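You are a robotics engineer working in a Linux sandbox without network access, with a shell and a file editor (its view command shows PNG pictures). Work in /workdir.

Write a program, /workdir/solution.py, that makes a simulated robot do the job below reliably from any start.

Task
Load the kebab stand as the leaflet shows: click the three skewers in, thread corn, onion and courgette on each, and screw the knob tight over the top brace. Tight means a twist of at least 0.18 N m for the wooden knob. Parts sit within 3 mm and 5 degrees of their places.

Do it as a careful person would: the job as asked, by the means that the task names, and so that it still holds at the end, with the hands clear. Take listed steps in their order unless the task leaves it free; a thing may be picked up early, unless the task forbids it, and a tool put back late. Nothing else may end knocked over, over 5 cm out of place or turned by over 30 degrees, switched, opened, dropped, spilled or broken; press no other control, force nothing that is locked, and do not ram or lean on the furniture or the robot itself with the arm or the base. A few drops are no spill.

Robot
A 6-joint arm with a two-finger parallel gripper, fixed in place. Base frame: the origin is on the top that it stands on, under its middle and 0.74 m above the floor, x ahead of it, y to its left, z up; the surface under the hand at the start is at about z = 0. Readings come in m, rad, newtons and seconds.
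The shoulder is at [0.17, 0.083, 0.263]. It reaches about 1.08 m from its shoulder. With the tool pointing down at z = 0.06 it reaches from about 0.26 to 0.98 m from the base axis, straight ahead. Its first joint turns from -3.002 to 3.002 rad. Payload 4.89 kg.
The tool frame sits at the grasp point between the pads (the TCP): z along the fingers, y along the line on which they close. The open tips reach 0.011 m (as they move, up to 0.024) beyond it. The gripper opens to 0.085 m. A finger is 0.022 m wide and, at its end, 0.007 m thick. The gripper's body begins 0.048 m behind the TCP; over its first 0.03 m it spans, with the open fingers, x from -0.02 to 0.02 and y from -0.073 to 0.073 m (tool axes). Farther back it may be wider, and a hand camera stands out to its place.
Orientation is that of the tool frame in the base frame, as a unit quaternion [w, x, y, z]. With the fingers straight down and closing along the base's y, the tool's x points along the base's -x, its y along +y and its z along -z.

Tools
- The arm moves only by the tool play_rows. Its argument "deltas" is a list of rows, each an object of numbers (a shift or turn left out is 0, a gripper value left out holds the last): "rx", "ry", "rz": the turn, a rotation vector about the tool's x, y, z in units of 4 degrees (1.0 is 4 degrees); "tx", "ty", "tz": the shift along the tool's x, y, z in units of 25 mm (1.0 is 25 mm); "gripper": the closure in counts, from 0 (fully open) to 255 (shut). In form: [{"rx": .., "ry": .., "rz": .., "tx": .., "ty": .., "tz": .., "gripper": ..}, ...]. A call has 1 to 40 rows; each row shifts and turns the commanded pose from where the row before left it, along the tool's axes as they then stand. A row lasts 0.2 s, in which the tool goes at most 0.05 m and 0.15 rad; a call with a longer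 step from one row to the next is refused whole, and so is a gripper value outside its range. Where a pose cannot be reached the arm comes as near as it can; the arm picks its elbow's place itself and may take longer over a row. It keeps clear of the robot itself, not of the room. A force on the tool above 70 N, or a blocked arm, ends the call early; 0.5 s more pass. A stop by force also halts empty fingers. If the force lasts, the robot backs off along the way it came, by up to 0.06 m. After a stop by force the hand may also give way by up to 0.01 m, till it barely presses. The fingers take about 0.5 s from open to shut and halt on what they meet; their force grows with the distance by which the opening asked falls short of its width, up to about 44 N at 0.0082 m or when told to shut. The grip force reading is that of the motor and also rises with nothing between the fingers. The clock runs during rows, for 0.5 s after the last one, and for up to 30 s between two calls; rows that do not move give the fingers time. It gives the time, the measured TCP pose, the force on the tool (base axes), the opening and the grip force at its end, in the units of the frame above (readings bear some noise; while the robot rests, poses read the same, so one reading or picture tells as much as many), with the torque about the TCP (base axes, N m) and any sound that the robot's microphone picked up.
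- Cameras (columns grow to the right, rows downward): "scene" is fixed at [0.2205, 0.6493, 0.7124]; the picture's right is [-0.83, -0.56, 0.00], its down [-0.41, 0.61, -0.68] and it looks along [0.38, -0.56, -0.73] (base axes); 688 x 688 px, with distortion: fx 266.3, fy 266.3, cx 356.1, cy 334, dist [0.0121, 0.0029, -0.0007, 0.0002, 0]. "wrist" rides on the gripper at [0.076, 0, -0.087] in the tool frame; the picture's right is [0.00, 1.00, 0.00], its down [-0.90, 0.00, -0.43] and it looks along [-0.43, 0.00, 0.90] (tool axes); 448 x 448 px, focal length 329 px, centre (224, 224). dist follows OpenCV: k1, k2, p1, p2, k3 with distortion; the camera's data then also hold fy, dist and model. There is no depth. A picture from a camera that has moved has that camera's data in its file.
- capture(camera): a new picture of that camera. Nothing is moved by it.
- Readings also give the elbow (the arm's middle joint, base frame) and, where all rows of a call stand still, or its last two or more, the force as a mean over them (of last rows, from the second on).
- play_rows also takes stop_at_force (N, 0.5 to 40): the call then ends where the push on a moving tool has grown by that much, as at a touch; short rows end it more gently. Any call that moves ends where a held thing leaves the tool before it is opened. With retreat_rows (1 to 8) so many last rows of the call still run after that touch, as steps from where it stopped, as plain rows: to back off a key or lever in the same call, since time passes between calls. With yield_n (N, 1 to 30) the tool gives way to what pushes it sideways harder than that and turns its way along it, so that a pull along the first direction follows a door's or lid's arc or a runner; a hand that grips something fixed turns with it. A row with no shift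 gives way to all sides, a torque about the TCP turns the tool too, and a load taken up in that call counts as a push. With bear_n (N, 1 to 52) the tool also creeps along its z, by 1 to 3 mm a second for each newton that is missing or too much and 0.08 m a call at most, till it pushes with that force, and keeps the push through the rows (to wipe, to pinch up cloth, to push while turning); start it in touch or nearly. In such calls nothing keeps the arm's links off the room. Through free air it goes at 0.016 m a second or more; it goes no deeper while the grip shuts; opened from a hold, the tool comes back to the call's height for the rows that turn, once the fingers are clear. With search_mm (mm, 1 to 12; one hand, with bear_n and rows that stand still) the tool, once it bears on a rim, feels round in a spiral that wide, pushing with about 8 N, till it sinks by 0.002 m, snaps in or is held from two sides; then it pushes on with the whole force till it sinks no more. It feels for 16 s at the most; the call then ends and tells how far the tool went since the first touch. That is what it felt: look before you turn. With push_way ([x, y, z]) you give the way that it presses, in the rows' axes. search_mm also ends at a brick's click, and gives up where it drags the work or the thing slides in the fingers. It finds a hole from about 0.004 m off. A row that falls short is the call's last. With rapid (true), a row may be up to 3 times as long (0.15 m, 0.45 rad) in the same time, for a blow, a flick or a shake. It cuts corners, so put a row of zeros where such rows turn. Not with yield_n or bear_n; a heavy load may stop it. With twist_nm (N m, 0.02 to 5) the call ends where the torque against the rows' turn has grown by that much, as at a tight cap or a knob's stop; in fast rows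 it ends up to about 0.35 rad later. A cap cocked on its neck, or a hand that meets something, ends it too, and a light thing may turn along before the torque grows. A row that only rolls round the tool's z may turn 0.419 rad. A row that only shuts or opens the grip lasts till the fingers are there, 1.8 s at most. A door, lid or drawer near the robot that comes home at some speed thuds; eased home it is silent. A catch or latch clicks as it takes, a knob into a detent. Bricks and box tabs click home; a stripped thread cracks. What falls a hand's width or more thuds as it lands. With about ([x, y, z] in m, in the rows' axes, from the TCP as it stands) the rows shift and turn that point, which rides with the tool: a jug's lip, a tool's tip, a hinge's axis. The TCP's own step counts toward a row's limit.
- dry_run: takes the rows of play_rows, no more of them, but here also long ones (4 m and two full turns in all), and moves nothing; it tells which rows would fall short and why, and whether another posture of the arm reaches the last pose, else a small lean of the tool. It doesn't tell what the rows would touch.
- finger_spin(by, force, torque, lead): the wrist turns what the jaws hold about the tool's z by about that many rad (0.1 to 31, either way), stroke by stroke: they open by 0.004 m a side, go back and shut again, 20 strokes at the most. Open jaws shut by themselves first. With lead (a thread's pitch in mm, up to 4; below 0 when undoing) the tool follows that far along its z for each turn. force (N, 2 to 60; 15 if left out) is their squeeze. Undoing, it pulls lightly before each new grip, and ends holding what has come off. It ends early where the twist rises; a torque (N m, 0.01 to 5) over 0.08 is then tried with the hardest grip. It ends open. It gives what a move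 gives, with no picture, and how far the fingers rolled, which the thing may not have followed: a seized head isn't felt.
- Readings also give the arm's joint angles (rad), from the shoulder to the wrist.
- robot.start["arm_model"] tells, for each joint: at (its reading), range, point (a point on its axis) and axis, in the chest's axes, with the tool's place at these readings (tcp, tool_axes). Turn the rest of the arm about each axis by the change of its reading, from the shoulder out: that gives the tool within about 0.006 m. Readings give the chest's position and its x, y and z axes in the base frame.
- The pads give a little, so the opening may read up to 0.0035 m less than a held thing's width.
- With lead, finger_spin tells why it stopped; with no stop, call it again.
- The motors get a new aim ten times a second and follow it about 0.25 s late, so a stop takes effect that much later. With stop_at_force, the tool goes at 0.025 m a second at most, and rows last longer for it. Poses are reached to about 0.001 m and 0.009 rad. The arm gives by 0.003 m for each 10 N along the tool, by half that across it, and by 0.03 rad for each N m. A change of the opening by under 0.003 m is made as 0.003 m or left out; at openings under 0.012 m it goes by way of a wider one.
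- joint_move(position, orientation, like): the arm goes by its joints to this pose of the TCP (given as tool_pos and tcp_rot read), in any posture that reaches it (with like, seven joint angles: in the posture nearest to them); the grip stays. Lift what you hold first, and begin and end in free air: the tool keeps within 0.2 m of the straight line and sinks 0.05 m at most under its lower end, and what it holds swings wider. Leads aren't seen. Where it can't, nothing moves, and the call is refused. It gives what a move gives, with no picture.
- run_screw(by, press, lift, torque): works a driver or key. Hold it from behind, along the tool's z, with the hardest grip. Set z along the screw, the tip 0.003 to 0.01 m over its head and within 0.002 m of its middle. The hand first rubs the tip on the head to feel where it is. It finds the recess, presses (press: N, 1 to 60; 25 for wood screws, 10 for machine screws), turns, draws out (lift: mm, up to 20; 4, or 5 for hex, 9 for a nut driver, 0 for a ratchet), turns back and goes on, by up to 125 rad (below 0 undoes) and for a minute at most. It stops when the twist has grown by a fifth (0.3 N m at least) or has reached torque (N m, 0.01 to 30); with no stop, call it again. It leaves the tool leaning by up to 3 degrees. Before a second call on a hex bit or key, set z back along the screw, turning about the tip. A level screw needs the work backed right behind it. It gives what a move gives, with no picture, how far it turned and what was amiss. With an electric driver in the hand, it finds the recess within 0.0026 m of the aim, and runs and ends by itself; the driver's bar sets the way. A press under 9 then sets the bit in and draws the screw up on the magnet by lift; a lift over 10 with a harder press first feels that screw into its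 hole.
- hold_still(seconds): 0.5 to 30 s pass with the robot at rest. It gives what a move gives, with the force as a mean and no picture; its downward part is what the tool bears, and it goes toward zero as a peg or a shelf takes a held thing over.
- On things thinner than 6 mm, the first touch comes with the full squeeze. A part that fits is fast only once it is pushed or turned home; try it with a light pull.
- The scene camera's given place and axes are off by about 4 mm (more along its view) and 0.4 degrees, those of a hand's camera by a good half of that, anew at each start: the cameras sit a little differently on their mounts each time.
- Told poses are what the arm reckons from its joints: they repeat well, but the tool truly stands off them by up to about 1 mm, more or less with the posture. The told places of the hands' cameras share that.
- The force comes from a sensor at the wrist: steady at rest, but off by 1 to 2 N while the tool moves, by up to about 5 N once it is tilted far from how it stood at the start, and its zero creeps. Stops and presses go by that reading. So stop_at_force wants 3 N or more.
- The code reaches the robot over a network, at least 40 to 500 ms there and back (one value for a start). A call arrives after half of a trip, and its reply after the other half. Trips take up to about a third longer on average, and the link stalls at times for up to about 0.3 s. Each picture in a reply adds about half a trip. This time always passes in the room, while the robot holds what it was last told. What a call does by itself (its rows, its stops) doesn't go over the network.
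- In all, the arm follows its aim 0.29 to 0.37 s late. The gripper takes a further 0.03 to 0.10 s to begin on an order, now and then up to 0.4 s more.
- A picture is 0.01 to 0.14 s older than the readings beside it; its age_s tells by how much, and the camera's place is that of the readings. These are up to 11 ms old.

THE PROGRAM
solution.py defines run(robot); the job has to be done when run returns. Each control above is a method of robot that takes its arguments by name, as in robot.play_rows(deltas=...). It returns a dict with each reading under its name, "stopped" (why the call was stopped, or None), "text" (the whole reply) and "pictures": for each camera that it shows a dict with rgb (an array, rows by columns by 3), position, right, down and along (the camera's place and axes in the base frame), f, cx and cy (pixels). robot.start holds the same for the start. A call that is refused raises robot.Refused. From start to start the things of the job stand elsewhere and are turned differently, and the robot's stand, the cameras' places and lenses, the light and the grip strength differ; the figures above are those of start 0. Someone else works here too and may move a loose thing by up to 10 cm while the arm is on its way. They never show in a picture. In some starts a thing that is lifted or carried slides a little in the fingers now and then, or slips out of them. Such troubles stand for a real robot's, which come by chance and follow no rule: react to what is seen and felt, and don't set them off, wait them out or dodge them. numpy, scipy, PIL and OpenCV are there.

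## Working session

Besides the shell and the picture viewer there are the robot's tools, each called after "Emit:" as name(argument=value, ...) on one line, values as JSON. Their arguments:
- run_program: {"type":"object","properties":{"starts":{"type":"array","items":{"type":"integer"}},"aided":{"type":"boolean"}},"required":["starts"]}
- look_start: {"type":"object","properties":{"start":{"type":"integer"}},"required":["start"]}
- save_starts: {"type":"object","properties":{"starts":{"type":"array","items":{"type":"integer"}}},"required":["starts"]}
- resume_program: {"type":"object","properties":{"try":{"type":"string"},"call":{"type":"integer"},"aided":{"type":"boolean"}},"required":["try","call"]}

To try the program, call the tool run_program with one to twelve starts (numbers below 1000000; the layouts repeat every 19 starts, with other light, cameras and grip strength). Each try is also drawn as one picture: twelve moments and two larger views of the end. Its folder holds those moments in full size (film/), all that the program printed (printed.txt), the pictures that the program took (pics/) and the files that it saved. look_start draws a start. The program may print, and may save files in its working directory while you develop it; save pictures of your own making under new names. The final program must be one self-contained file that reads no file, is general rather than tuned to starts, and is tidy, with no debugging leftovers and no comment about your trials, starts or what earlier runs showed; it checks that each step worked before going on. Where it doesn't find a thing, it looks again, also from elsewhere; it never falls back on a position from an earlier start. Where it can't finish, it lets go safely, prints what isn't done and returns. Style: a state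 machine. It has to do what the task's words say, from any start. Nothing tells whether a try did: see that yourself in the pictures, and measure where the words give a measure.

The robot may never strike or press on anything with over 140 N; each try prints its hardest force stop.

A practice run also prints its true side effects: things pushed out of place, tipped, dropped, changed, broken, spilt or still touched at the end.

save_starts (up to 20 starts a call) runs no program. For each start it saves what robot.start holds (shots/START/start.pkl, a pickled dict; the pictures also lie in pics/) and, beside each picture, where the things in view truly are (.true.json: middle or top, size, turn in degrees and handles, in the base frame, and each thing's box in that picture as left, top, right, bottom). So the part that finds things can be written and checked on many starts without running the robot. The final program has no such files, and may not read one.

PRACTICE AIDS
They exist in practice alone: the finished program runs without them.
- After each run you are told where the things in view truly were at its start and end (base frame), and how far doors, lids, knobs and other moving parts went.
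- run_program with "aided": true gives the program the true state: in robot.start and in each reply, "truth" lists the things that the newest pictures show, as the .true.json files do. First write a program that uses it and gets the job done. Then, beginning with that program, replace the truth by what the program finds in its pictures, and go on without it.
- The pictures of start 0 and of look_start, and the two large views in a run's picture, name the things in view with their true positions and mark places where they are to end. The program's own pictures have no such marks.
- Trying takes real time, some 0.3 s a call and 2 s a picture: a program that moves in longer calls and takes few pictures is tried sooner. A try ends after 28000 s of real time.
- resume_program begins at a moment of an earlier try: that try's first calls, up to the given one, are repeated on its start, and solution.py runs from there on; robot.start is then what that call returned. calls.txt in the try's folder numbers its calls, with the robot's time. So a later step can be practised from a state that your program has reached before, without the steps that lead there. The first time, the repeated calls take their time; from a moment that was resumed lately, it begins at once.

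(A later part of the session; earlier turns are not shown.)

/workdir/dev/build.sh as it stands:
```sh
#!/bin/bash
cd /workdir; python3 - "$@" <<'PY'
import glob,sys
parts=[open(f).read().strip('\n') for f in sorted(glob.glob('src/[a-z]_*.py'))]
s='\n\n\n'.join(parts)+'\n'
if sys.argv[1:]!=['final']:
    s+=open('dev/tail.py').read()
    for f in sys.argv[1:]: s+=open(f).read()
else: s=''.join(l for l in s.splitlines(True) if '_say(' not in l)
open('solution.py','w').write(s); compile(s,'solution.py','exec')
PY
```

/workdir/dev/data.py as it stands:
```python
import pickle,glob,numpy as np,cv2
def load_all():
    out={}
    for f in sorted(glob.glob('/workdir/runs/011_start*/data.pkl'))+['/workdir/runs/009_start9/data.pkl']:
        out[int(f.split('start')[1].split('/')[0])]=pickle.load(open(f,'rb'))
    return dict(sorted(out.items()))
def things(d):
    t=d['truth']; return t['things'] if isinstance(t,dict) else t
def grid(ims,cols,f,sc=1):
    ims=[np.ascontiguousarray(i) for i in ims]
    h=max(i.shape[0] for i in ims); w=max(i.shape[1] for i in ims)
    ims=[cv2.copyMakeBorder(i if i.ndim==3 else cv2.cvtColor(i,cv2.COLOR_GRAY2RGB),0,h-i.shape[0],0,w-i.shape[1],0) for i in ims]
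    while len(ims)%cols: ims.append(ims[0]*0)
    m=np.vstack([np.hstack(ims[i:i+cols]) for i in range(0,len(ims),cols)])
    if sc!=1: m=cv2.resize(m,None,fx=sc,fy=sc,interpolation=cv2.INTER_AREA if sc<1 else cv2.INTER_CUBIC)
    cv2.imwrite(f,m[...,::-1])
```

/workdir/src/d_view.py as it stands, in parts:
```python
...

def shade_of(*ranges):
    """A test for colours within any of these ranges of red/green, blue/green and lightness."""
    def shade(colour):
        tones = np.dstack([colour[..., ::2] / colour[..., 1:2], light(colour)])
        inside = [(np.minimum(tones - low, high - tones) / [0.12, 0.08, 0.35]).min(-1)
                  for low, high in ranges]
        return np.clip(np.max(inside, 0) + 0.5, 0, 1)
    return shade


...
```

```bash
cd /workdir && cat src/g_room.py; cat dev/tail.py | head -70; cat dev/smoke.py
```

```text
# ---------------------------------------------------------------- keeping clear

class Room:
    """Whatever else stands on the table, taken as the space no picture has seen through."""

    HEIGHTS = np.arange(0.015, 0.29, 0.01)

    def __init__(self, scene, pivot):
        self.chart = Chart(at_height(pivot, 0), 1.1, 0.01)
        self.ground = self.chart.points
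        self.table = self.table_top(scene)
        self.middle = self.ground[self.table].mean(0)
        self.seen = np.zeros_like(self.table)
        self.bare = np.zeros_like(self.table)      # where the table top itself has been seen
        self.solid = np.array([ndimage.binary_dilation(self.table, iterations=12)] * len(self.HEIGHTS))
        self.exempt(pivot, 0.2)

    def table_top(self, scene):
        """The hull of the largest group of patches in the table's colour in the scene picture."""
        colour, clear = scene.sample(self.ground)
        colour = cv2.blur(colour, (3, 3))
        tint = norm(colour / light(colour)[..., None] - TABLE_BLUE / light(TABLE_BLUE))
        patches = ndimage.binary_opening((tint < 0.12) & (light(colour) < 1.4) & clear)
        groups = ndimage.label(ndimage.binary_dilation(patches, iterations=9))[0] * patches
        sizes = np.bincount(groups[patches], minlength=1)
        if sizes.max() < 1000:
            return np.ones_like(clear)
        hull = cv2.convexHull(np.argwhere(groups.T == sizes.argmax()).astype(np.int32))
        return ndimage.binary_dilation(cv2.fillConvexPoly(np.zeros(clear.shape, np.uint8), hull, 1),
                                       iterations=4)

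    def exempt(self, centre, radius):
        """Leave out a spot that is accounted for in another way."""
        self.solid[:, flat_distance(self.ground, centre) < radius] = False

    def carve(self, view):
        """Clear the space through which the picture shows the table, wood or floor."""
        colour = cv2.GaussianBlur(view.colour, (0, 0), 1.0) + 0.01
        plain = is_table(colour) | (colour[..., 2] < 0.8 * np.minimum(colour[..., 0], colour[..., 1]))
        plain = cv2.morphologyEx(np.uint8(plain), cv2.MORPH_CLOSE, np.ones((4, 4)))
        plain = cv2.morphologyEx(plain, cv2.MORPH_OPEN, np.ones((17, 17)))
        plain = np.pad(cv2.erode(plain, np.ones((7, 7))) * view.clear > 0, 1)
        k, i, j = np.nonzero(self.solid)
        u, v = (view.pixels(self.ground[i, j] + self.HEIGHTS[k, None] * UP) + 1.5).astype(int).T
        self.solid[k, i, j] = ~plain[v.clip(0, len(plain) - 1), u.clip(0, len(plain[0]) - 1)]
        covered = view.covers(self.ground)
        self.seen |= covered
        self.bare |= covered & is_table(view.sample(self.ground)[0])

    def surface(self):
        """Points on the outside of what may be solid and stands on the table."""
        standing = np.logical_and.accumulate(self.solid & self.seen)
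        blobs, _ = ndimage.label(ndimage.binary_opening(standing[0], iterations=2))
        large = (np.bincount(blobs.ravel())[blobs] > 400) & (blobs > 0)
        standing[self.HEIGHTS > 0.04] &= large      # only a leaflet is both large and tall
        k, i, j = np.nonzero(standing & ~ndimage.binary_erosion(standing))
        return self.ground[i, j] + self.HEIGHTS[k, None] * UP


HAND_BOXES = [((-0.020, -0.068, -0.078), (0.020, 0.068, -0.048)),
              ((-0.041, -0.024, -0.290), (0.041, 0.024, -0.078)),       # these two make a cylinder
              ((-0.024, -0.043, -0.290), (0.024, 0.043, -0.078)),
              ((0.030, -0.045, -0.125), (0.100, 0.045, -0.070))]
LINK_RADIUS = 0.05
LEANS = deg([0, -6, 6, -12, 12, -18, 18, -24, 24, -30, 30])
HEADINGS = deg(np.arange(0, 360, 10))


class Pilot:
    """Chooses poses and paths that are in reach and clear of a cloud of obstacle points."""

    def __init__(self, arm, obstacles, load=None):
        self.arm, self.obstacles, self.load = arm, obstacles, load

    def crowding(self, p, R, gap, margin, load=None):
        """Zero where hand, wrist and load have `margin` all round; 4 for each that touches."""
        links = self.arm.kin.links(p, R)
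        if links is None:
            return np.inf
        points = self.obstacles[self.obstacles[:, 2] > p[2] - 0.16]
        local = (points - p) @ R
        local = local[(abs(local[:, :2]) < 0.11 + margin).all(1) & (local[:, 2] < 0.13)]
        gaps = []
        for low, high in finger_boxes(gap) + HAND_BOXES:
            beyond = np.maximum(low - local, local - high)
            beyond = beyond[(beyond < margin).all(1)]
            gaps.append((norm(np.maximum(beyond, 0)) + np.minimum(beyond.max(1), 0)).min(initial=1))
        gaps += [(p + corners(box) @ R.T)[:, 2].min() - BOARD_TOP for box in HAND_BOXES]
        if load:
            gaps.append((p + load.surface() @ R.T)[:, 2].min() - BOARD_TOP)
        for top, radius, height in load.kind.body if load else ():
            near = (local - load.pose.point(top)) @ load.pose.axes
            gaps.append(np.maximum(norm(near[:, :2]) - radius,
                                   abs(near[:, 2] + height / 2) - height / 2).min(initial=1))
        tall = points[points[:, 2] > links[:, 2].min() - LINK_RADIUS - margin]
        gaps.append(norm(tall[:, None] - links).min(initial=1) - LINK_RADIUS)
        return (np.maximum(2 - 2 * np.array(gaps) / margin, 0) ** 2).sum()

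    def over(self, p, R, z):
        """The point at height z above p, drawn inwards as far as the arm's reach demands."""
        inward = unit(at_height(self.arm.kin.pivot - p, 0))
        spots = (at_height(p, z) + shift * inward for shift in np.arange(0, 0.2, 0.005))
        return next((q for q in spots if self.arm.kin.links(q, R) is not None), at_height(p, z))

    def route(self, p, R, then=()):
        """A path to a pose, crossing as low as is safe; None if the arm cannot follow it
        or the poses that are to come after it."""
        arm, options = self.arm, []
        lowest = max(arm.p[2], p[2])
        for z in [lowest] + [z for z in np.arange(0.16, 0.45, 0.04) if z > lowest + 0.015]:
            a, b = self.over(arm.p, arm.R, z), self.over(p, R, z)
            across = arm.around(b, R, (a, arm.R))
            path = arm.straight(a, arm.R, 0.04) + across + arm.straight(p, R, 0.04, (b, R))
            short = norm(b - a) < 0.02 and norm(rotvec(arm.R.T @ R)) < 0.1
            crowding = (max(self.crowding(*pose, arm.gap, 0.008 if short else 0.025, self.load)
                            for pose in across)
                        + max(self.crowding(*pose, arm.gap, 0.008, self.load) for pose in path))
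            options.append((round(crowding, 1), z, path))
            if crowding < 0.5 and arm.can_follow(path + list(then)):
                return path
            if sum(option[0] < 0.5 for option in options) > 1:
                return None
        crowding, _, path = min(options, key=lambda option: option[:2])
        return path if 0.5 <= crowding < 4 and arm.can_follow(path + list(then)) else None

    def reach(self, options, rise):
        """Move to `rise` above the first of the ranked options that the arm can go down to."""
        refused = []
        for _, p, R in options:
            if sum(norm(R[:, 2] - way) < 0.07 for way in refused) < 2:
                path = self.route(p + rise, R, then=[(p - 0.004 * UP, R)])
                if path:
                    self.arm.move(path)
                    self.arm.settle()
                    return p, R
                refused.append(R[:, 2])
            if len(refused) > 40:
                break
        raise NoWay("the place is out of reach")

    def go(self, poses):
        """Move to the first of these poses that is clear and can be reached."""
        clear = (pose for pose in poses if self.crowding(*pose, self.arm.gap, 0.025, self.load) < 0.5)
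        for pose in itertools.islice(clear, 12):
            path = self.route(*pose)
            if path:
                return self.arm.move(path, rest=1)
        raise NoWay("no way to the place to look from")

    def rank(self, options, gap, rise):
        """Sort (cost, p, R) options by their cost and by the crowding on the way down to them."""
        def total(cost, p, R):
            return cost + max(self.crowding(p + share * rise, R, gap, 0.014) for share in (0, 0.5, 1))

        heap = [(cost, n, False, p, R) for n, (cost, p, R) in enumerate(options)]
        heapq.heapify(heap)
        while heap:
            cost, n, final, p, R = heapq.heappop(heap)
            if not final:
                heapq.heappush(heap, (total(cost, p, R), n, True, p, R))
            elif cost < np.inf:
                yield cost, p, R


def viewpoints(target, heading, height, ahead=deg(10), side=0.0):
    """Tool poses, best first, from which the hand camera sees a point, `ahead` of its tool axis."""
    for swerve, lift, lean in itertools.product(deg([0, 40, -40, 90, -90, 140, -140]),
                                                (0, 0.05, 0.1, 0.15), LEANS):
        R = attitude(heading + swerve, lean)
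        sight = R @ [-np.sin(ahead), 0, np.cos(ahead)]
        camera = target + sight * (height + lift - CAMERA_AT[2] - target[2]) / sight[2]
        yield camera - R @ CAMERA_AT + side * R[:, 1], R

# ---- development logging (not part of the final program)
import pickle as _pk, time as _tm, traceback as _tb
_LOG=[]; _J=[None]; _S=['']
def _say(*a): _F.write(" ".join(map(str,a))+"\n"); _F.flush()
def _truth_of(part):
    K=part.kind; nm={'skewer':'steel skewer','knob':'wooden knob'}.get(K.name,K.name); c=part.pose.point([0,0,0.0455 if K is SKEWER else -K.depth/2])
    T=[t for d in _LOG[-3:] for t in d['truth'] or [] if t['name']==nm][::-1]
    if not T: return '%s at %s tilt %.0f'%(nm,c.round(3).tolist(),np.degrees(part.pose.tilt))
    t=min(T,key=lambda t:norm(t['centre']-c)); return '%s at %s d=%s tilt %.0f/%d'%(nm,t['centre'],np.round(1e3*(c-t['centre']),1).tolist(),np.degrees(part.pose.tilt),t['tilt'])
class _Proxy:
    def __init__(s,r): s._r=r; s.start=r.start; s.Refused=r.Refused; s.n=0; s.moved=0
    def __getattr__(s,k):
        f=getattr(s._r,k)
        def g(**kw):
            j=_J[0]
            if s.moved: _F.write('      err %s\n'%np.round(1e3*(j.arm.position-j.arm.p),1).tolist()) if norm(j.arm.position-j.arm.p)>0.0008 else 0
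            s.moved=k not in('capture','dry_run')
            r=f(**kw); s.n+=1
            if k=='capture':
                a=j.arm; w=j.world
                _LOG.append(dict(n=s.n,tag=_S[0],pic=dict(r['pictures']['wrist']),p=a.position,R=a.axes,gap=a.gap,truth=r.get('truth'),mount=w.mount.copy(),bias=w.bias.copy(),
                   held=w.held and (w.held.kind.name,w.held.pose.origin,w.held.pose.axes),stand=w.stand and (w.stand.pose.origin,w.stand.pose.axes,[(k.name,p) for k,p in w.stand.loads])))
                x=''
                if w.held and r.get('truth'):
                    nm={'skewer':'steel skewer','knob':'wooden knob'}.get(w.held.kind.name,w.held.kind.name); K=w.held.kind
                    c=w.carried().point([0,0,0.0455 if K is SKEWER else -K.depth/2]); T=[t for t in r['truth'] if t['name']==nm]
                    if T:
                        t=min(T,key=lambda t:norm(t['centre']-c)); x='HELD %s d=%s dtilt=%.0f'%(nm,np.round(1e3*(t['centre']-c),1).tolist(),t['tilt']-np.degrees(w.carried().tilt))
                _say('  #%d pic %d'%(s.n,len(_LOG)-1),x)
            elif k=='dry_run':
                if 'fall short' in r['text']: _say('  #%d dry: %s'%(s.n,r['text'][:170].replace('\n',' ')))
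            else:
                _say('  #%d %s n=%d %s t=%.0f p=%s F=%s T=%s gap=%.4f/%.0f %s %s'%(s.n,k[:5],len(kw.get('deltas',[])),{a:b for a,b in kw.items() if a not in('deltas','position','orientation','like')} or '',r['t'],r['tool_pos'],np.round(r['ft_force'],1).tolist(),np.round(r['ft_torque'],2).tolist(),r['finger_gap'],r['finger_force'],r.get('heard') or '',(r['stopped'] or '').replace('the force on the tool changed by as much as was asked','FORCE')[:110].split('; the commanded')[0]))
                for ln in r['text'].splitlines():
                    if re.search('short|reach|felt|rolled|stroke',ln): _say('     >',ln[:300])
            return r
        return g
import io as _io, zlib as _zl
def _snap(j,name):
    G={id(v):k for k,v in globals().items() if isinstance(v,(type,Kind)) or callable(v) and getattr(v,'__module__',None)==run.__module__}
    class P(_pk.Pickler):
        def persistent_id(s,o):
            if isinstance(o,_Proxy): return '_proxy'
            return G.get(id(o))
    b=_io.BytesIO(); keep=j.sightings; j.sightings=[]
    P(b).dump((name,j)); j.sightings=keep
    open('snap_%d_%s.z'%(j.arm.robot.n,name),'wb').write(_zl.compress(b.getvalue(),1))
def _unsnap(f,proxy):
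    class U(_pk.Unpickler):
        def persistent_load(s,k): return proxy if k=='_proxy' else globals()[k]
    return U(_io.BytesIO(_zl.decompress(open(f,'rb').read()))).load()
def _wrap(name):
    f=getattr(Job,name)
    def g(self):
        _S[0]=name; _say(name.upper(),'cpu=%.0f'%_tm.process_time(),self.part and (self.part.kind.name,self.part.pose.origin.round(4).tolist(),round(np.degrees(self.part.pose.tilt),1)))
        if name in('choose','examine','carry','plug_in','set_down','thread_on','seat_brace','screw_on','tighten','verify','inspect','recover','finish'): _snap(self,name)
        try: return f(self)
        except Setback as e: _say('  SETBACK',e); raise
    setattr(Job,name,g)
for _s in State:
    if _s is not State.DONE: _wrap(_s.name.lower())
def run(robot):
    global _F
    _F=open('log.txt','w'); px=_Proxy(robot); first=State.SURVEY
    if '_RESUME' in globals():
        name,j=_unsnap(_RESUME,px); first=State[name.upper()]; px.n=int(_RESUME.split('snap_')[1].split('_')[0]); _J[0]=j
        px.start=dict(px.start,pictures=_pk.load(open('/workdir/shots/0/start.pkl','rb'))['pictures'])
        for a,b in((j,Job(px)),(j.world,World(j.arm))):
            for k,v in b.__dict__.items(): a.__dict__.setdefault(k,v)
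import pickle,runpy,os,sys,numpy as np,ast,builtins,symtable
from scipy.spatial.transform import Rotation as Ro
src=open('/workdir/solution.py').read()
os.makedirs('/tmp/smoke',exist_ok=True); os.chdir('/tmp/smoke')
G=runpy.run_path('/workdir/solution.py')
def walk(t):
    for s in t.get_symbols():
        if s.is_global() and s.is_referenced() and s.get_name() not in G and not hasattr(builtins,s.get_name()) and s.get_name() not in('eye','out','_F','_RESUME','_prepare'): print('UNDEFINED',s.get_name(),'in',t.get_name())
    for c in t.get_children(): walk(c)
walk(symtable.symtable(src,'s','exec'))
T=ast.parse(src); defined={n.name for n in ast.walk(T) if isinstance(n,ast.FunctionDef)}|{n.attr for n in ast.walk(T) if isinstance(n,ast.Attribute) and isinstance(n.ctx,ast.Store)}|{n.target.id for n in ast.walk(T) if isinstance(n,ast.AnnAssign)}
for n in ast.walk(T):
    if isinstance(n,ast.Attribute) and (getattr(n.value,'id',None) in('self','arm','world','stand','kind','view','room','pilot','part','fit','pose','held') or getattr(n.value,'attr',None) in('arm','world','stand','kind','room','part','pose','held')) and n.attr not in defined|{'HEIGHTS'}: print('ATTR?',n.attr,n.lineno)
    if isinstance(n,ast.Attribute) and getattr(n.value,'id',None)=='State' and n.attr not in G['State'].__members__: print('STATE?',n.attr)
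class Stop(BaseException): pass
class R:
    class Refused(Exception): pass
    def __init__(s): s.start=pickle.load(open('/workdir/shots/0/start.pkl','rb')); s.r=dict(s.start); s.n=0
    def pose(s): return np.array(s.r['tool_pos']),Ro.from_quat(np.roll(s.r['tcp_rot'],-1))
    def tick(s):
        s.n+=1
        if s.n>12: raise Stop
        return s.r
    def play_rows(s,deltas,**k):
        p,q=s.pose()
        for d in deltas:
            p=p+q.apply([d.get(a,0)*.025 for a in('tx','ty','tz')]); q=q*Ro.from_rotvec([np.radians(4)*d.get(a,0) for a in('rx','ry','rz')])
        s.r=dict(s.r,tool_pos=p.tolist(),tcp_rot=np.roll(q.as_quat(),1).tolist()); return s.tick()
    def __getattr__(s,k): return lambda **kw: s.tick()
if '_RESUME' not in G:
    try: G['run'](R())
    except Stop: print('smoke ok')
```

```bash
cd /workdir && python3 - <<'EOF'
import re
p='src/d_view.py'; s=open(p).read(); s=s.replace('\n\n\n\ndef shade_of','\n\n\ndef shade_of'); open(p,'w').write(s)
EOF
dev/build.sh final && python3 dev/smoke.py; awk 'length>112{print FILENAME": "FNR": "length}' solution.py; python3 -m pyflakes solution.py 2>&1 | head; wc -l solution.py; grep -n "_say\|truth\|open(" solution.py
```

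```text
smoke ok
python3.13: No module named pyflakes
1896 solution.py
```

Emit:
run_program(starts=[53,54,55,56,57,58,59,60,61,62], aided=false)

```text
start 53: the program ran to its end; ended at 847 s after 437 calls; force stops 0; side effects: none; picture: runs/036_start53/film.png
truly, at the start (base frame, m): kebab stand middle [0.573, -0.294, 0.078], turned -180.0 degrees; corn wheel middle [0.707, -0.19, 0.015], turned -155.0 degrees; corn wheel middle [0.213, -0.259, 0.015], turned 179.0 degrees; corn wheel middle [0.308, -0.406, 0.02], turned 18.0 degrees; onion slice middle [0.424, -0.096, 0.012], turned -3.0 degrees; onion slice middle [0.228, -0.182, 0.016], turned -68.0 degrees; onion slice middle [0.33, -0.291, 0.02], turned 42.0 degrees; courgette slice middle [0.553, -0.101, 0.014], turned 62.0 degrees; courgette slice middle [0.428, -0.28, 0.022], turned -60.0 degrees; courgette slice middle [0.242, -0.452, 0.014], turned -179.0 degrees; top brace middle [0.823, -0.113, 0.009], turned -162.0 degrees; steel skewer middle [0.718, -0.29, 0.078], turned -168.0 degrees; steel skewer middle [0.73, -0.344, 0.078], turned -168.0 degrees; steel skewer middle [0.741, -0.398, 0.078], turned -168.0 degrees; wooden knob middle [0.622, -0.087, 0.016], turned -36.0 degrees
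truly, at the end (base frame, m): kebab stand middle [0.572, -0.293, 0.078], turned -180.0 degrees; corn wheel middle [0.619, -0.319, 0.049], turned 13.0 degrees; corn wheel middle [0.527, -0.32, 0.049], turned -144.0 degrees; corn wheel middle [0.572, -0.239, 0.049], turned -57.0 degrees; onion slice middle [0.572, -0.239, 0.076], turned -89.0 degrees; onion slice middle [0.526, -0.319, 0.076], turned -135.0 degrees; onion slice middle [0.618, -0.32, 0.076], turned -117.0 degrees; courgette slice middle [0.619, -0.32, 0.102], turned -128.0 degrees; courgette slice middle [0.526, -0.32, 0.102], turned 10.0 degrees; courgette slice middle [0.572, -0.239, 0.102], turned 162.0 degrees; top brace middle [0.573, -0.28, 0.138], turned 179.0 degrees; steel skewer middle [0.572, -0.24, 0.08], turned 123.0 degrees; steel skewer middle [0.618, -0.319, 0.08], turned 13.0 degrees; steel skewer middle [0.527, -0.319, 0.08], turned -70.0 degrees; wooden knob middle [0.572, -0.293, 0.163], turned 65.0 degrees; leaflet middle [0.581, -0.554, 0.133], turned 176.0 degrees
The stand is loaded; the knob was tightened to 0.34 N m.

start 54: the program ran to its end; ended at 894 s after 487 calls; force stops 0; side effects: none; picture: runs/036_start54/film.png
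truly, at the start (base frame, m): kebab stand middle [0.626, -0.283, 0.078], turned 180.0 degrees; corn wheel middle [0.602, -0.416, 0.015], turned -78.0 degrees; corn wheel middle [0.404, -0.258, 0.023], turned 179.0 degrees; corn wheel middle [0.409, -0.33, 0.023], turned 166.0 degrees; onion slice middle [0.329, -0.172, 0.018], turned 61.0 degrees; onion slice middle [0.562, -0.148, 0.012], turned -3.0 degrees; onion slice middle [0.342, -0.399, 0.02], turned 95.0 degrees; courgette slice middle [0.419, -0.196, 0.022], turned 0.0 degrees; courgette slice middle [0.5, -0.396, 0.022], turned -93.0 degrees; courgette slice middle [0.261, -0.364, 0.014], turned 178.0 degrees; top brace middle [0.851, -0.176, 0.009], turned -107.0 degrees; steel skewer middle [0.775, -0.317, 0.078], turned -149.0 degrees; steel skewer middle [0.803, -0.364, 0.078], turned -149.0 degrees; steel skewer middle [0.831, -0.411, 0.078], turned -149.0 degrees; wooden knob middle [0.752, -0.157, 0.016], turned -18.0 degrees; vegetable board middle [0.405, -0.294, 0.004], turned 179.0 degrees
truly, at the end (base frame, m): kebab stand middle [0.625, -0.282, 0.078], turned -180.0 degrees; corn wheel middle [0.579, -0.309, 0.049], turned -43.0 degrees; corn wheel middle [0.625, -0.229, 0.049], turned 124.0 degrees; corn wheel middle [0.671, -0.309, 0.049], turned 10.0 degrees; onion slice middle [0.671, -0.308, 0.076], turned -107.0 degrees; onion slice middle [0.625, -0.23, 0.076], turned -73.0 degrees; onion slice middle [0.579, -0.309, 0.076], turned 174.0 degrees; courgette slice middle [0.625, -0.229, 0.102], turned -59.0 degrees; courgette slice middle [0.579, -0.309, 0.102], turned 7.0 degrees; courgette slice middle [0.671, -0.309, 0.102], turned 39.0 degrees; top brace middle [0.625,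 -0.269, 0.138], turned 179.0 degrees; steel skewer middle [0.671, -0.309, 0.08], turned 30.0 degrees; steel skewer middle [0.625, -0.229, 0.08], turned 152.0 degrees; steel skewer middle [0.579, -0.309, 0.08], turned -89.0 degrees; wooden knob middle [0.625, -0.282, 0.163], turned 80.0 degrees; leaflet middle [0.605, -0.564, 0.133], turned -180.0 degrees
grasp: the fingers closed to 0.0380 m on the corn wheel
examine: a close look did not show the corn wheel
The stand is loaded; the knob was tightened to 0.37 N m.

start 55: the program ran to its end; ended at 780 s after 487 calls; force stops 0; side effects: none; picture: runs/036_start55/film.png
truly, at the start (base frame, m): kebab stand middle [0.724, -0.267, 0.078], turned -178.0 degrees; corn wheel middle [0.578, -0.204, 0.023], turned 180.0 degrees; corn wheel middle [0.376, -0.283, 0.019], turned -93.0 degrees; corn wheel middle [0.543, -0.051, 0.015], turned 92.0 degrees; onion slice middle [0.664, -0.079, 0.012], turned -24.0 degrees; onion slice middle [0.448, -0.244, 0.02], turned 173.0 degrees; onion slice middle [0.371, -0.453, 0.012], turned 49.0 degrees; courgette slice middle [0.559, -0.122, 0.014], turned 134.0 degrees; courgette slice middle [0.72, -0.413, 0.014], turned 101.0 degrees; courgette slice middle [0.393, -0.162, 0.019], turned -24.0 degrees; top brace middle [0.917, -0.147, 0.009], turned 6.0 degrees; steel skewer middle [0.873, -0.3, 0.078], turned -174.0 degrees; steel skewer middle [0.88, -0.355, 0.078], turned -174.0 degrees; steel skewer middle [0.886, -0.409, 0.078], turned -174.0 degrees; wooden knob middle [1.026, -0.25, 0.016], turned -3.0 degrees; leaflet middle [0.03, -0.564, 0.133], turned 180.0 degrees
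truly, at the end (base frame, m): kebab stand middle [0.751, -0.218, 0.078], turned -178.0 degrees; corn wheel middle [0.799, -0.244, 0.049], turned -27.0 degrees; corn wheel middle [0.707, -0.246, 0.049], turned -38.0 degrees; corn wheel middle [0.75, -0.165, 0.049], turned 32.0 degrees; onion slice middle [0.75, -0.166, 0.076], turned -102.0 degrees; onion slice middle [0.798, -0.244, 0.076], turned -24.0 degrees; onion slice middle [0.707, -0.246, 0.076], turned 139.0 degrees; courgette slice middle [0.799, -0.244, 0.102], turned -44.0 degrees; courgette slice middle [0.707, -0.247, 0.102], turned -178.0 degrees; courgette slice middle [0.75, -0.165, 0.102], turned -85.0 degrees; top brace middle [0.74, -0.225, 0.138], turned -59.0 degrees; steel skewer middle [0.75, -0.166, 0.08], turned 116.0 degrees; steel skewer middle [0.798, -0.244, 0.08], turned 38.0 degrees; steel skewer middle [0.706, -0.246, 0.08], turned -78.0 degrees; wooden knob middle [0.751, -0.218, 0.163], turned 97.0 degrees; skewer block middle [0.879, -0.356, 0.012], turned -173.0 degrees
calibrate: the pictures of the stand disagree
The stand is loaded; the knob was tightened to 0.38 N m.

start 56: the program ran to its end; ended at 775 s after 426 calls; force stops 0; side effects: none; picture: runs/036_start56/film.png
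truly, at the start (base frame, m): kebab stand middle [0.575, -0.28, 0.078], turned -180.0 degrees; corn wheel middle [0.594, -0.42, 0.015], turned 7.0 degrees; corn wheel middle [0.379, -0.036, 0.015], turned -52.0 degrees; corn wheel middle [0.184, -0.426, 0.015], turned -147.0 degrees; onion slice middle [0.447, -0.349, 0.02], turned 176.0 degrees; onion slice middle [0.388, -0.206, 0.02], turned -30.0 degrees; onion slice middle [0.64, -0.151, 0.012], turned -75.0 degrees; courgette slice middle [0.516, -0.088, 0.014], turned -177.0 degrees; courgette slice middle [0.282, -0.431, 0.014], turned 8.0 degrees; courgette slice middle [0.439, -0.116, 0.014], turned 16.0 degrees; top brace middle [0.817, -0.148, 0.009], turned 86.0 degrees; steel skewer middle [0.745, -0.261, 0.078], turned 176.0 degrees; steel skewer middle [0.741, -0.316, 0.078], turned 176.0 degrees; steel skewer middle [0.738, -0.37, 0.078], turned 176.0 degrees; wooden knob middle [0.867, -0.347, 0.016], turned -175.0 degrees; leaflet middle [0.54, -0.558, 0.133], turned 179.0 degrees
truly, at the end (base frame, m): kebab stand middle [0.574, -0.279, 0.078], turned -180.0 degrees; corn wheel middle [0.528, -0.306, 0.049], turned 102.0 degrees; corn wheel middle [0.62, -0.306, 0.049], turned 128.0 degrees; corn wheel middle [0.574, -0.226, 0.049], turned -163.0 degrees; onion slice middle [0.528, -0.307, 0.076], turned -134.0 degrees; onion slice middle [0.621, -0.306, 0.076], turned 160.0 degrees; onion slice middle [0.575, -0.226, 0.076], turned -161.0 degrees; courgette slice middle [0.621, -0.306, 0.102], turned -7.0 degrees; courgette slice middle [0.528, -0.306, 0.102], turned 99.0 degrees; courgette slice middle [0.574, -0.226, 0.102], turned -54.0 degrees; top brace middle [0.586, -0.286,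 0.138], turned 59.0 degrees; steel skewer middle [0.529, -0.306, 0.08], turned -133.0 degrees; steel skewer middle [0.574, -0.226, 0.08], turned 135.0 degrees; steel skewer middle [0.62, -0.306, 0.08], turned 26.0 degrees; wooden knob middle [0.574, -0.279, 0.163], turned -63.0 degrees; leaflet middle [0.54, -0.558, 0.133], turned 179.0 degrees
The stand is loaded; the knob was tightened to 0.35 N m.

start 57: the program ran to its end; ended at 799 s after 475 calls; force stops 0; side effects: none; picture: runs/036_start57/film.png
truly, at the start (base frame, m): kebab stand middle [0.763, -0.137, 0.078], turned 0.0 degrees; corn wheel middle [0.411, -0.257, 0.023], turned -6.0 degrees; corn wheel middle [0.499, -0.251, 0.023], turned 140.0 degrees; corn wheel middle [0.612, -0.043, 0.015], turned 173.0 degrees; onion slice middle [0.441, -0.074, 0.012], turned 137.0 degrees; onion slice middle [0.476, -0.4, 0.02], turned 154.0 degrees; onion slice middle [0.494, -0.323, 0.02], turned -97.0 degrees; courgette slice middle [0.713, -0.369, 0.014], turned 21.0 degrees; courgette slice middle [0.794, -0.277, 0.014], turned 70.0 degrees; courgette slice middle [0.397, -0.381, 0.022], turned 5.0 degrees; top brace middle [0.932, -0.201, 0.009], turned -174.0 degrees; steel skewer middle [0.875, -0.311, 0.078], turned -175.0 degrees; steel skewer middle [0.879, -0.366, 0.078], turned -175.0 degrees; steel skewer middle [0.884, -0.421, 0.078], turned -175.0 degrees; wooden knob middle [0.948, -0.331, 0.016], turned 147.0 degrees; vegetable board middle [0.501, -0.296, 0.004], turned 166.0 degrees
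truly, at the end (base frame, m): kebab stand middle [0.764, -0.137, 0.078], turned 0.0 degrees; corn wheel middle [0.81, -0.11, 0.049], turned -114.0 degrees; corn wheel middle [0.763, -0.191, 0.049], turned -91.0 degrees; corn wheel middle [0.717, -0.11, 0.049], turned 150.0 degrees; onion slice middle [0.81, -0.11, 0.076], turned -7.0 degrees; onion slice middle [0.763, -0.19, 0.076], turned -83.0 degrees; onion slice middle [0.717, -0.11, 0.076], turned -89.0 degrees; courgette slice middle [0.763, -0.19, 0.102], turned 141.0 degrees; courgette slice middle [0.81, -0.11, 0.102], turned -22.0 degrees; courgette slice middle [0.717, -0.11, 0.102], turned 25.0 degrees; top brace middle [0.775, -0.131, 0.138], turned 119.0 degrees; steel skewer middle [0.718, -0.11, 0.08], turned 170.0 degrees; steel skewer middle [0.809, -0.11, 0.08], turned 75.0 degrees; steel skewer middle [0.763, -0.19, 0.08], turned 10.0 degrees; wooden knob middle [0.764, -0.137, 0.163], turned -85.0 degrees; skewer block middle [0.879, -0.366, 0.012], turned -175.0 degrees
carry: the part has slipped out
The stand is loaded; the knob was tightened to 0.36 N m.

start 58: the program ran to its end; ended at 900 s after 578 calls; force stops 0; side effects: none; picture: runs/036_start58/film.png
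truly, at the start (base frame, m): kebab stand middle [0.665, -0.276, 0.078], turned 180.0 degrees; corn wheel middle [0.45, -0.36, 0.023], turned 45.0 degrees; corn wheel middle [0.393, -0.018, 0.015], turned 108.0 degrees; corn wheel middle [0.433, -0.459, 0.015], turned -114.0 degrees; onion slice middle [0.53, -0.228, 0.02], turned 162.0 degrees; onion slice middle [0.585, -0.071, 0.012], turned -67.0 degrees; onion slice middle [0.349, -0.359, 0.02], turned -162.0 degrees; courgette slice middle [0.521, 0.008, 0.014], turned -142.0 degrees; courgette slice middle [0.867, -0.153, 0.014], turned 59.0 degrees; courgette slice middle [0.665, -0.081, 0.014], turned -24.0 degrees; top brace middle [0.93, -0.364, 0.009], turned 4.0 degrees; steel skewer middle [0.811, -0.281, 0.078], turned 177.0 degrees; steel skewer middle [0.808, -0.335, 0.078], turned 177.0 degrees; steel skewer middle [0.804, -0.39, 0.078], turned 177.0 degrees; wooden knob middle [0.919, -0.268, 0.016], turned -121.0 degrees; chorizo sausage middle [0.218, -0.175, 0.02], turned -85.0 degrees
truly, at the end (base frame, m): kebab stand middle [0.665, -0.276, 0.078], turned 180.0 degrees; corn wheel middle [0.711, -0.303, 0.049], turned -117.0 degrees; corn wheel middle [0.711, -0.303, 0.079], turned -92.0 degrees; corn wheel middle [0.665, -0.223, 0.049], turned -158.0 degrees; onion slice middle [0.53, -0.228, 0.02], turned 162.0 degrees; onion slice middle [0.585, -0.071, 0.012], turned -67.0 degrees; onion slice middle [0.349, -0.359, 0.02], turned -162.0 degrees; courgette slice middle [0.521, 0.008, 0.014], turned -142.0 degrees; courgette slice middle [0.665, -0.081, 0.014], turned -24.0 degrees; top brace middle [0.93, -0.364, 0.009], turned 4.0 degrees; steel skewer middle [0.665, -0.223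, 0.08], turned 106.0 degrees; steel skewer middle [0.711, -0.303, 0.08], turned 25.0 degrees; steel skewer middle [0.619, -0.303, 0.08], turned -94.0 degrees; wooden knob middle [0.919, -0.268, 0.016], turned -121.0 degrees; skewer block middle [0.807, -0.337, 0.012], turned 176.0 degrees; leaflet middle [0.692, -0.56, 0.133], turned 180.0 degrees
verify: the corn wheel does not sit in its place
verify: the corn wheel does not sit in its place
survey: no corn wheel was found
survey: no corn wheel was found
survey: no corn wheel was found
survey: no corn wheel was found
survey: no corn wheel was found
survey: no corn wheel was found
Not done: corn wheel, onion slice, onion slice, onion slice, courgette slice, courgette slice, courgette slice, top brace, knob

start 59: the program ran to its end; ended at 783 s after 435 calls; force stops 0; side effects: none; picture: runs/036_start59/film.png
truly, at the start (base frame, m): kebab stand middle [0.625, -0.28, 0.078], turned -180.0 degrees; corn wheel middle [0.433, -0.236, 0.023], turned 100.0 degrees; corn wheel middle [0.266, -0.153, 0.015], turned 5.0 degrees; corn wheel middle [0.278, -0.274, 0.02], turned -78.0 degrees; onion slice middle [0.474, -0.406, 0.017], turned 25.0 degrees; onion slice middle [0.563, -0.423, 0.012], turned -31.0 degrees; onion slice middle [0.254, -0.381, 0.012], turned 164.0 degrees; courgette slice middle [0.281, -0.455, 0.014], turned -26.0 degrees; courgette slice middle [0.364, -0.346, 0.022], turned 165.0 degrees; courgette slice middle [0.332, -0.072, 0.014], turned -123.0 degrees; top brace middle [0.89, -0.25, 0.009], turned 141.0 degrees; steel skewer middle [0.765, -0.196, 0.078], turned 178.0 degrees; steel skewer middle [0.763, -0.251, 0.078], turned 178.0 degrees; steel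 skewer middle [0.761, -0.306, 0.078], turned 178.0 degrees; wooden knob middle [0.691, -0.143, 0.016], turned 153.0 degrees; vegetable board middle [0.403, -0.28, 0.004], turned -180.0 degrees
truly, at the end (base frame, m): kebab stand middle [0.624, -0.28, 0.078], turned 180.0 degrees; corn wheel middle [0.67, -0.307, 0.049], turned -67.0 degrees; corn wheel middle [0.578, -0.307, 0.049], turned 43.0 degrees; corn wheel middle [0.624, -0.227, 0.049], turned -151.0 degrees; onion slice middle [0.624, -0.227, 0.076], turned 22.0 degrees; onion slice middle [0.578, -0.306, 0.076], turned 65.0 degrees; onion slice middle [0.67, -0.307, 0.076], turned 21.0 degrees; courgette slice middle [0.624, -0.226, 0.102], turned -55.0 degrees; courgette slice middle [0.67, -0.307, 0.102], turned 16.0 degrees; courgette slice middle [0.577, -0.306, 0.102], turned -80.0 degrees; top brace middle [0.624, -0.267, 0.138], turned 179.0 degrees; steel skewer middle [0.578, -0.306, 0.08], turned -133.0 degrees; steel skewer middle [0.624, -0.227, 0.08], turned 138.0 degrees; steel skewer middle [0.67, -0.307, 0.08], turned 27.0 degrees; wooden knob middle [0.624, -0.28, 0.163], turned -111.0 degrees; leaflet middle [0.605, -0.564, 0.133], turned -180.0 degrees
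The stand is loaded; the knob was tightened to 0.40 N m.

start 60: the program ran to its end; ended at 859 s after 496 calls; force stops 0; side effects: none; picture: runs/036_start60/film.png
truly, at the start (base frame, m): kebab stand middle [0.628, -0.334, 0.078], turned 171.0 degrees; corn wheel middle [0.474, -0.273, 0.023], turned -66.0 degrees; corn wheel middle [0.336, -0.322, 0.023], turned 169.0 degrees; corn wheel middle [0.36, -0.484, 0.015], turned -48.0 degrees; onion slice middle [0.279, -0.096, 0.012], turned 33.0 degrees; onion slice middle [0.365, -0.227, 0.02], turned -164.0 degrees; onion slice middle [0.465, -0.065, 0.012], turned 104.0 degrees; courgette slice middle [0.484, -0.377, 0.022], turned 92.0 degrees; courgette slice middle [0.631, -0.145, 0.014], turned -14.0 degrees; courgette slice middle [0.357, -0.087, 0.014], turned -32.0 degrees; top brace middle [0.762, -0.133, 0.009], turned 164.0 degrees; steel skewer middle [0.819, -0.278, 0.078], turned 163.0 degrees; steel skewer middle [0.802, -0.33, 0.078], turned 163.0 degrees; steel skewer middle [0.786, -0.383, 0.078], turned 163.0 degrees; wooden knob middle [0.905, -0.356, 0.016], turned 73.0 degrees
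truly, at the end (base frame, m): kebab stand middle [0.649, -0.277, 0.078], turned 171.0 degrees; corn wheel middle [0.599, -0.296, 0.049], turned -14.0 degrees; corn wheel middle [0.69, -0.311, 0.049], turned -18.0 degrees; corn wheel middle [0.657, -0.224, 0.049], turned -104.0 degrees; onion slice middle [0.599, -0.296, 0.076], turned 73.0 degrees; onion slice middle [0.657, -0.224, 0.076], turned 137.0 degrees; onion slice middle [0.689, -0.311, 0.076], turned -121.0 degrees; courgette slice middle [0.69, -0.311, 0.102], turned -96.0 degrees; courgette slice middle [0.599, -0.296, 0.102], turned 48.0 degrees; courgette slice middle [0.657, -0.224, 0.102], turned -110.0 degrees; top brace middle [0.651, -0.264, 0.138], turned 170.0 degrees; steel skewer middle [0.599, -0.296, 0.08], turned -156.0 degrees; steel skewer middle [0.657, -0.225, 0.08], turned 125.0 degrees; steel skewer middle [0.69, -0.31, 0.08], turned -6.0 degrees; wooden knob middle [0.649, -0.277, 0.163], turned 170.0 degrees; leaflet middle [0.643, -0.552, 0.133], turned 180.0 degrees
calibrate: the pictures of the stand disagree
seat_brace: the top brace did not go into its place
The stand is loaded; the knob was tightened to 0.39 N m.

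start 61: the program ran to its end; ended at 1098 s after 546 calls; force stops 0; side effects: none; picture: runs/036_start61/film.png
truly, at the start (base frame, m): kebab stand middle [0.713, -0.129, 0.078], turned -72.0 degrees; corn wheel middle [0.682, -0.294, 0.015], turned -105.0 degrees; corn wheel middle [0.28, -0.432, 0.015], turned 134.0 degrees; corn wheel middle [0.366, -0.321, 0.023], turned 29.0 degrees; onion slice middle [0.353, -0.457, 0.012], turned -82.0 degrees; onion slice middle [0.387, -0.202, 0.02], turned -42.0 degrees; onion slice middle [0.608, -0.384, 0.012], turned 71.0 degrees; courgette slice middle [0.459, -0.148, 0.022], turned 176.0 degrees; courgette slice middle [0.687, -0.418, 0.014], turned 24.0 degrees; courgette slice middle [0.469, -0.428, 0.014], turned -84.0 degrees; top brace middle [0.921, -0.206, 0.009], turned 156.0 degrees; steel skewer middle [0.761, -0.293, 0.078], turned -171.0 degrees; steel skewer middle [0.77, -0.347, 0.078], turned -171.0 degrees; steel skewer middle [0.779, -0.402, 0.078], turned -171.0 degrees; wooden knob middle [0.895, -0.399, 0.016], turned 61.0 degrees; knurled nut middle [0.14, -0.385, 0.008], turned -180.0 degrees
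truly, at the end (base frame, m): kebab stand middle [0.713, -0.128, 0.078], turned -72.0 degrees; corn wheel middle [0.663, -0.145, 0.049], turned -50.0 degrees; corn wheel middle [0.753, -0.163, 0.049], turned -28.0 degrees; corn wheel middle [0.724, -0.076, 0.049], turned -31.0 degrees; onion slice middle [0.662, -0.145, 0.076], turned -4.0 degrees; onion slice middle [0.753, -0.164, 0.076], turned 174.0 degrees; onion slice middle [0.724, -0.076, 0.076], turned 3.0 degrees; courgette slice middle [0.753, -0.163, 0.102], turned -28.0 degrees; courgette slice middle [0.724, -0.077, 0.102], turned 9.0 degrees; courgette slice middle [0.663, -0.145, 0.102], turned -14.0 degrees; top brace middle [0.716, -0.115, 0.138], turned 167.0 degrees; steel skewer middle [0.724, -0.076, 0.08], turned 107.0 degrees; steel skewer middle [0.753, -0.163, 0.08], turned 5.0 degrees; steel skewer middle [0.663, -0.145, 0.08], turned -86.0 degrees; wooden knob middle [0.713, -0.128, 0.163], turned -156.0 degrees; skewer block middle [0.771, -0.347, 0.012], turned -171.0 degrees
plug_in: the skewer met something above its socket
plug_in: the skewer met something above its socket
carry: the part has slipped out
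grasp: the fingers closed to 0.0352 m on the courgette slice
The stand is loaded; the knob was tightened to 0.38 N m.

start 62: the program ran to its end; ended at 751 s after 459 calls; force stops 0; side effects: none; picture: runs/036_start62/film.png
truly, at the start (base frame, m): kebab stand middle [0.728, -0.295, 0.078], turned -179.0 degrees; corn wheel middle [0.649, -0.021, 0.015], turned -123.0 degrees; corn wheel middle [0.453, -0.026, 0.015], turned 158.0 degrees; corn wheel middle [0.338, -0.398, 0.015], turned 105.0 degrees; onion slice middle [0.513, -0.377, 0.02], turned 163.0 degrees; onion slice middle [0.601, -0.221, 0.02], turned -93.0 degrees; onion slice middle [0.59, -0.406, 0.017], turned 1.0 degrees; courgette slice middle [0.719, -0.098, 0.014], turned -3.0 degrees; courgette slice middle [0.434, -0.302, 0.022], turned 21.0 degrees; courgette slice middle [0.442, -0.525, 0.014], turned 12.0 degrees; top brace middle [0.834, -0.104, 0.009], turned 70.0 degrees; steel skewer middle [0.865, -0.301, 0.078], turned -164.0 degrees; steel skewer middle [0.881, -0.354, 0.078], turned -164.0 degrees; steel skewer middle [0.896, -0.407, 0.078], turned -164.0 degrees; wooden knob middle [0.977, -0.357, 0.016], turned 92.0 degrees; pork sausage middle [0.268, -0.295, 0.02], turned -95.0 degrees
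truly, at the end (base frame, m): kebab stand middle [0.727, -0.294, 0.078], turned -179.0 degrees; corn wheel middle [0.774, -0.32, 0.049], turned 40.0 degrees; corn wheel middle [0.726, -0.241, 0.049], turned 68.0 degrees; corn wheel middle [0.681, -0.322, 0.049], turned -177.0 degrees; onion slice middle [0.774, -0.32, 0.076], turned 6.0 degrees; onion slice middle [0.726, -0.241, 0.076], turned -160.0 degrees; onion slice middle [0.681, -0.322, 0.076], turned 123.0 degrees; courgette slice middle [0.726, -0.241, 0.102], turned -83.0 degrees; courgette slice middle [0.773, -0.32, 0.102], turned -137.0 degrees; courgette slice middle [0.681, -0.322, 0.102], turned 72.0 degrees; top brace middle [0.738, -0.301, 0.138], turned 60.0 degrees; steel skewer middle [0.726, -0.241, 0.08], turned 131.0 degrees; steel skewer middle [0.773, -0.32, 0.08], turned 27.0 degrees; steel skewer middle [0.682, -0.322, 0.08], turned -51.0 degrees; wooden knob middle [0.727, -0.294, 0.163], turned -167.0 degrees; leaflet middle [0.719, -0.563, 0.133], turned -179.0 degrees
The stand is loaded; the knob was tightened to 0.35 N m.
```

```bash
cd /workdir && cp solution.py dev/final_036.py && ls runs/036_start58 runs/036_start58/pics | head -30; ls runs/036_start58/pics | wc -l; grep -n capture runs/036_start58/calls.txt | head -70 | cut -c1-80 | tr '\n' ';'; cat dev/pics.py; cat dev/lib.py
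```

```text
runs/036_start58:
calls.txt
film
film.png
pics
printed.txt
solution.py

runs/036_start58/pics:
000_scene.json
000_scene.png
000_wrist.json
000_wrist.png
006_wrist.json
006_wrist.png
009_wrist.json
009_wrist.png
013_wrist.json
013_wrist.png
017_wrist.json
017_wrist.png
021_wrist.json
021_wrist.png
025_wrist.json
025_wrist.png
029_wrist.json
029_wrist.png
033_wrist.json
033_wrist.png
036_wrist.json
314
5:5 6.1 s capture;8:8 10.7 s capture;11:11 16.0 s capture;14:14 20.7 s capture;17:17 26.3 s capture;20:20 32.0 s capture;23:23 37.7 s capture;26:26 43.1 s capture;29:29 47.8 s capture;32:32 52.4 s capture;35:35 58.6 s capture;40:40 63.5 s capture;48:48 77.3 s capture;54:54 90.0 s capture;61:61 98.7 s capture;64:64 105.2 s capture;69:69 110.2 s capture;77:77 121.8 s capture;83:83 134.2 s capture;90:90 142.5 s capture;93:93 145.7 s capture;98:98 150.9 s capture;106:106 164.0 s capture;112:112 176.5 s capture;119:119 184.7 s capture;122:122 188.5 s capture;127:127 193.6 s capture;135:135 206.9 s capture;140:140 215.1 s capture;145:145 220.4 s capture;148:148 223.8 s capture;151:151 227.1 s capture;156:156 237.1 s capture;161:161 243.6 s capture;164:164 247.1 s capture;167:167 252.7 s capture;170:170 257.9 s capture;173:173 263.7 s capture;176:176 271.7 s capture;179:179 275.1 s capture;182:182 280.1 s capture;185:185 284.6 s capture;188:188 291.9 s capture;191:191 295.6 s capture;194:194 300.0 s capture;197:197 304.4 s capture;200:200 310.3 s capture;203:203 315.3 s capture;206:206 318.3 s capture;209:209 321.7 s capture;212:212 326.9 s capture;215:215 331.7 s capture;218:218 337.1 s capture;221:221 345.4 s capture;226:226 350.3 s capture;234:234 364.8 s capture;239:239 373.2 s capture;244:244 378.6 s capture;247:247 382.0 s capture;250:250 385.3 s capture;255:255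 395.5 s capture;258:258 397.4 s capture;261:261 402.9 s capture;266:266 408.3 s capture;274:274 421.7 s capture;279:279 430.1 s capture;284:284 435.4 s capture;287:287 438.9 s capture;292:292 446.1 s capture;295:295 449.7 s capture;exec(open('/workdir/dev/lib.py').read())
# usage: pics.py cols scale run:i,j,k ...
ims=[]
for a in sys.argv[3:]:
    r,ii=a.split(':'); L=load(r)['log']
    for i in ii.split(','): ims.append(lab(L[int(i)]['pic']['rgb'],'%s %s %s'%(r,i,L[int(i)]['tag'])))
grid(ims,int(sys.argv[1]),'/workdir/dev/v.png',float(sys.argv[2]))
import sys,glob; sys.path.insert(0,'/workdir/dev')
from data import *
exec(''.join(open(f).read() for f in sorted(glob.glob('/workdir/src/[a-z]_*.py'))))
np.set_printoptions(precision=4,suppress=True,linewidth=200)
def mkview(d,mount=np.zeros(6)):
    v=View(d['pic'],mount,d.get('bias',np.zeros(3)))
    return v.without(d['p']+corners(b)@d['R'].T for b in finger_boxes(d['gap']))
def _say(*a): pass
View.footprint=lambda s,z:s.slide(s.origin+s.axes@[0,-0.1,1],z*UP)
def show(v,c,half,cell,mark=None):
    ch=Chart(c,half,cell); col,ok=v.sample(ch.points); im=np.clip(col*115*(0.6+0.4*ok[...,None]),0,255).astype(np.uint8)
    return im
def load(run):
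    return pickle.load(open(glob.glob('/workdir/runs/%s/data.pkl'%run)[0],'rb'))
def lview(d): return mkview(d,d['mount'])
def lab(im,t,sc=1): return cv2.putText(np.ascontiguousarray(cv2.resize(im,None,fx=sc,fy=sc)),t,(2,14),0,0.5,(255,255,0))
```

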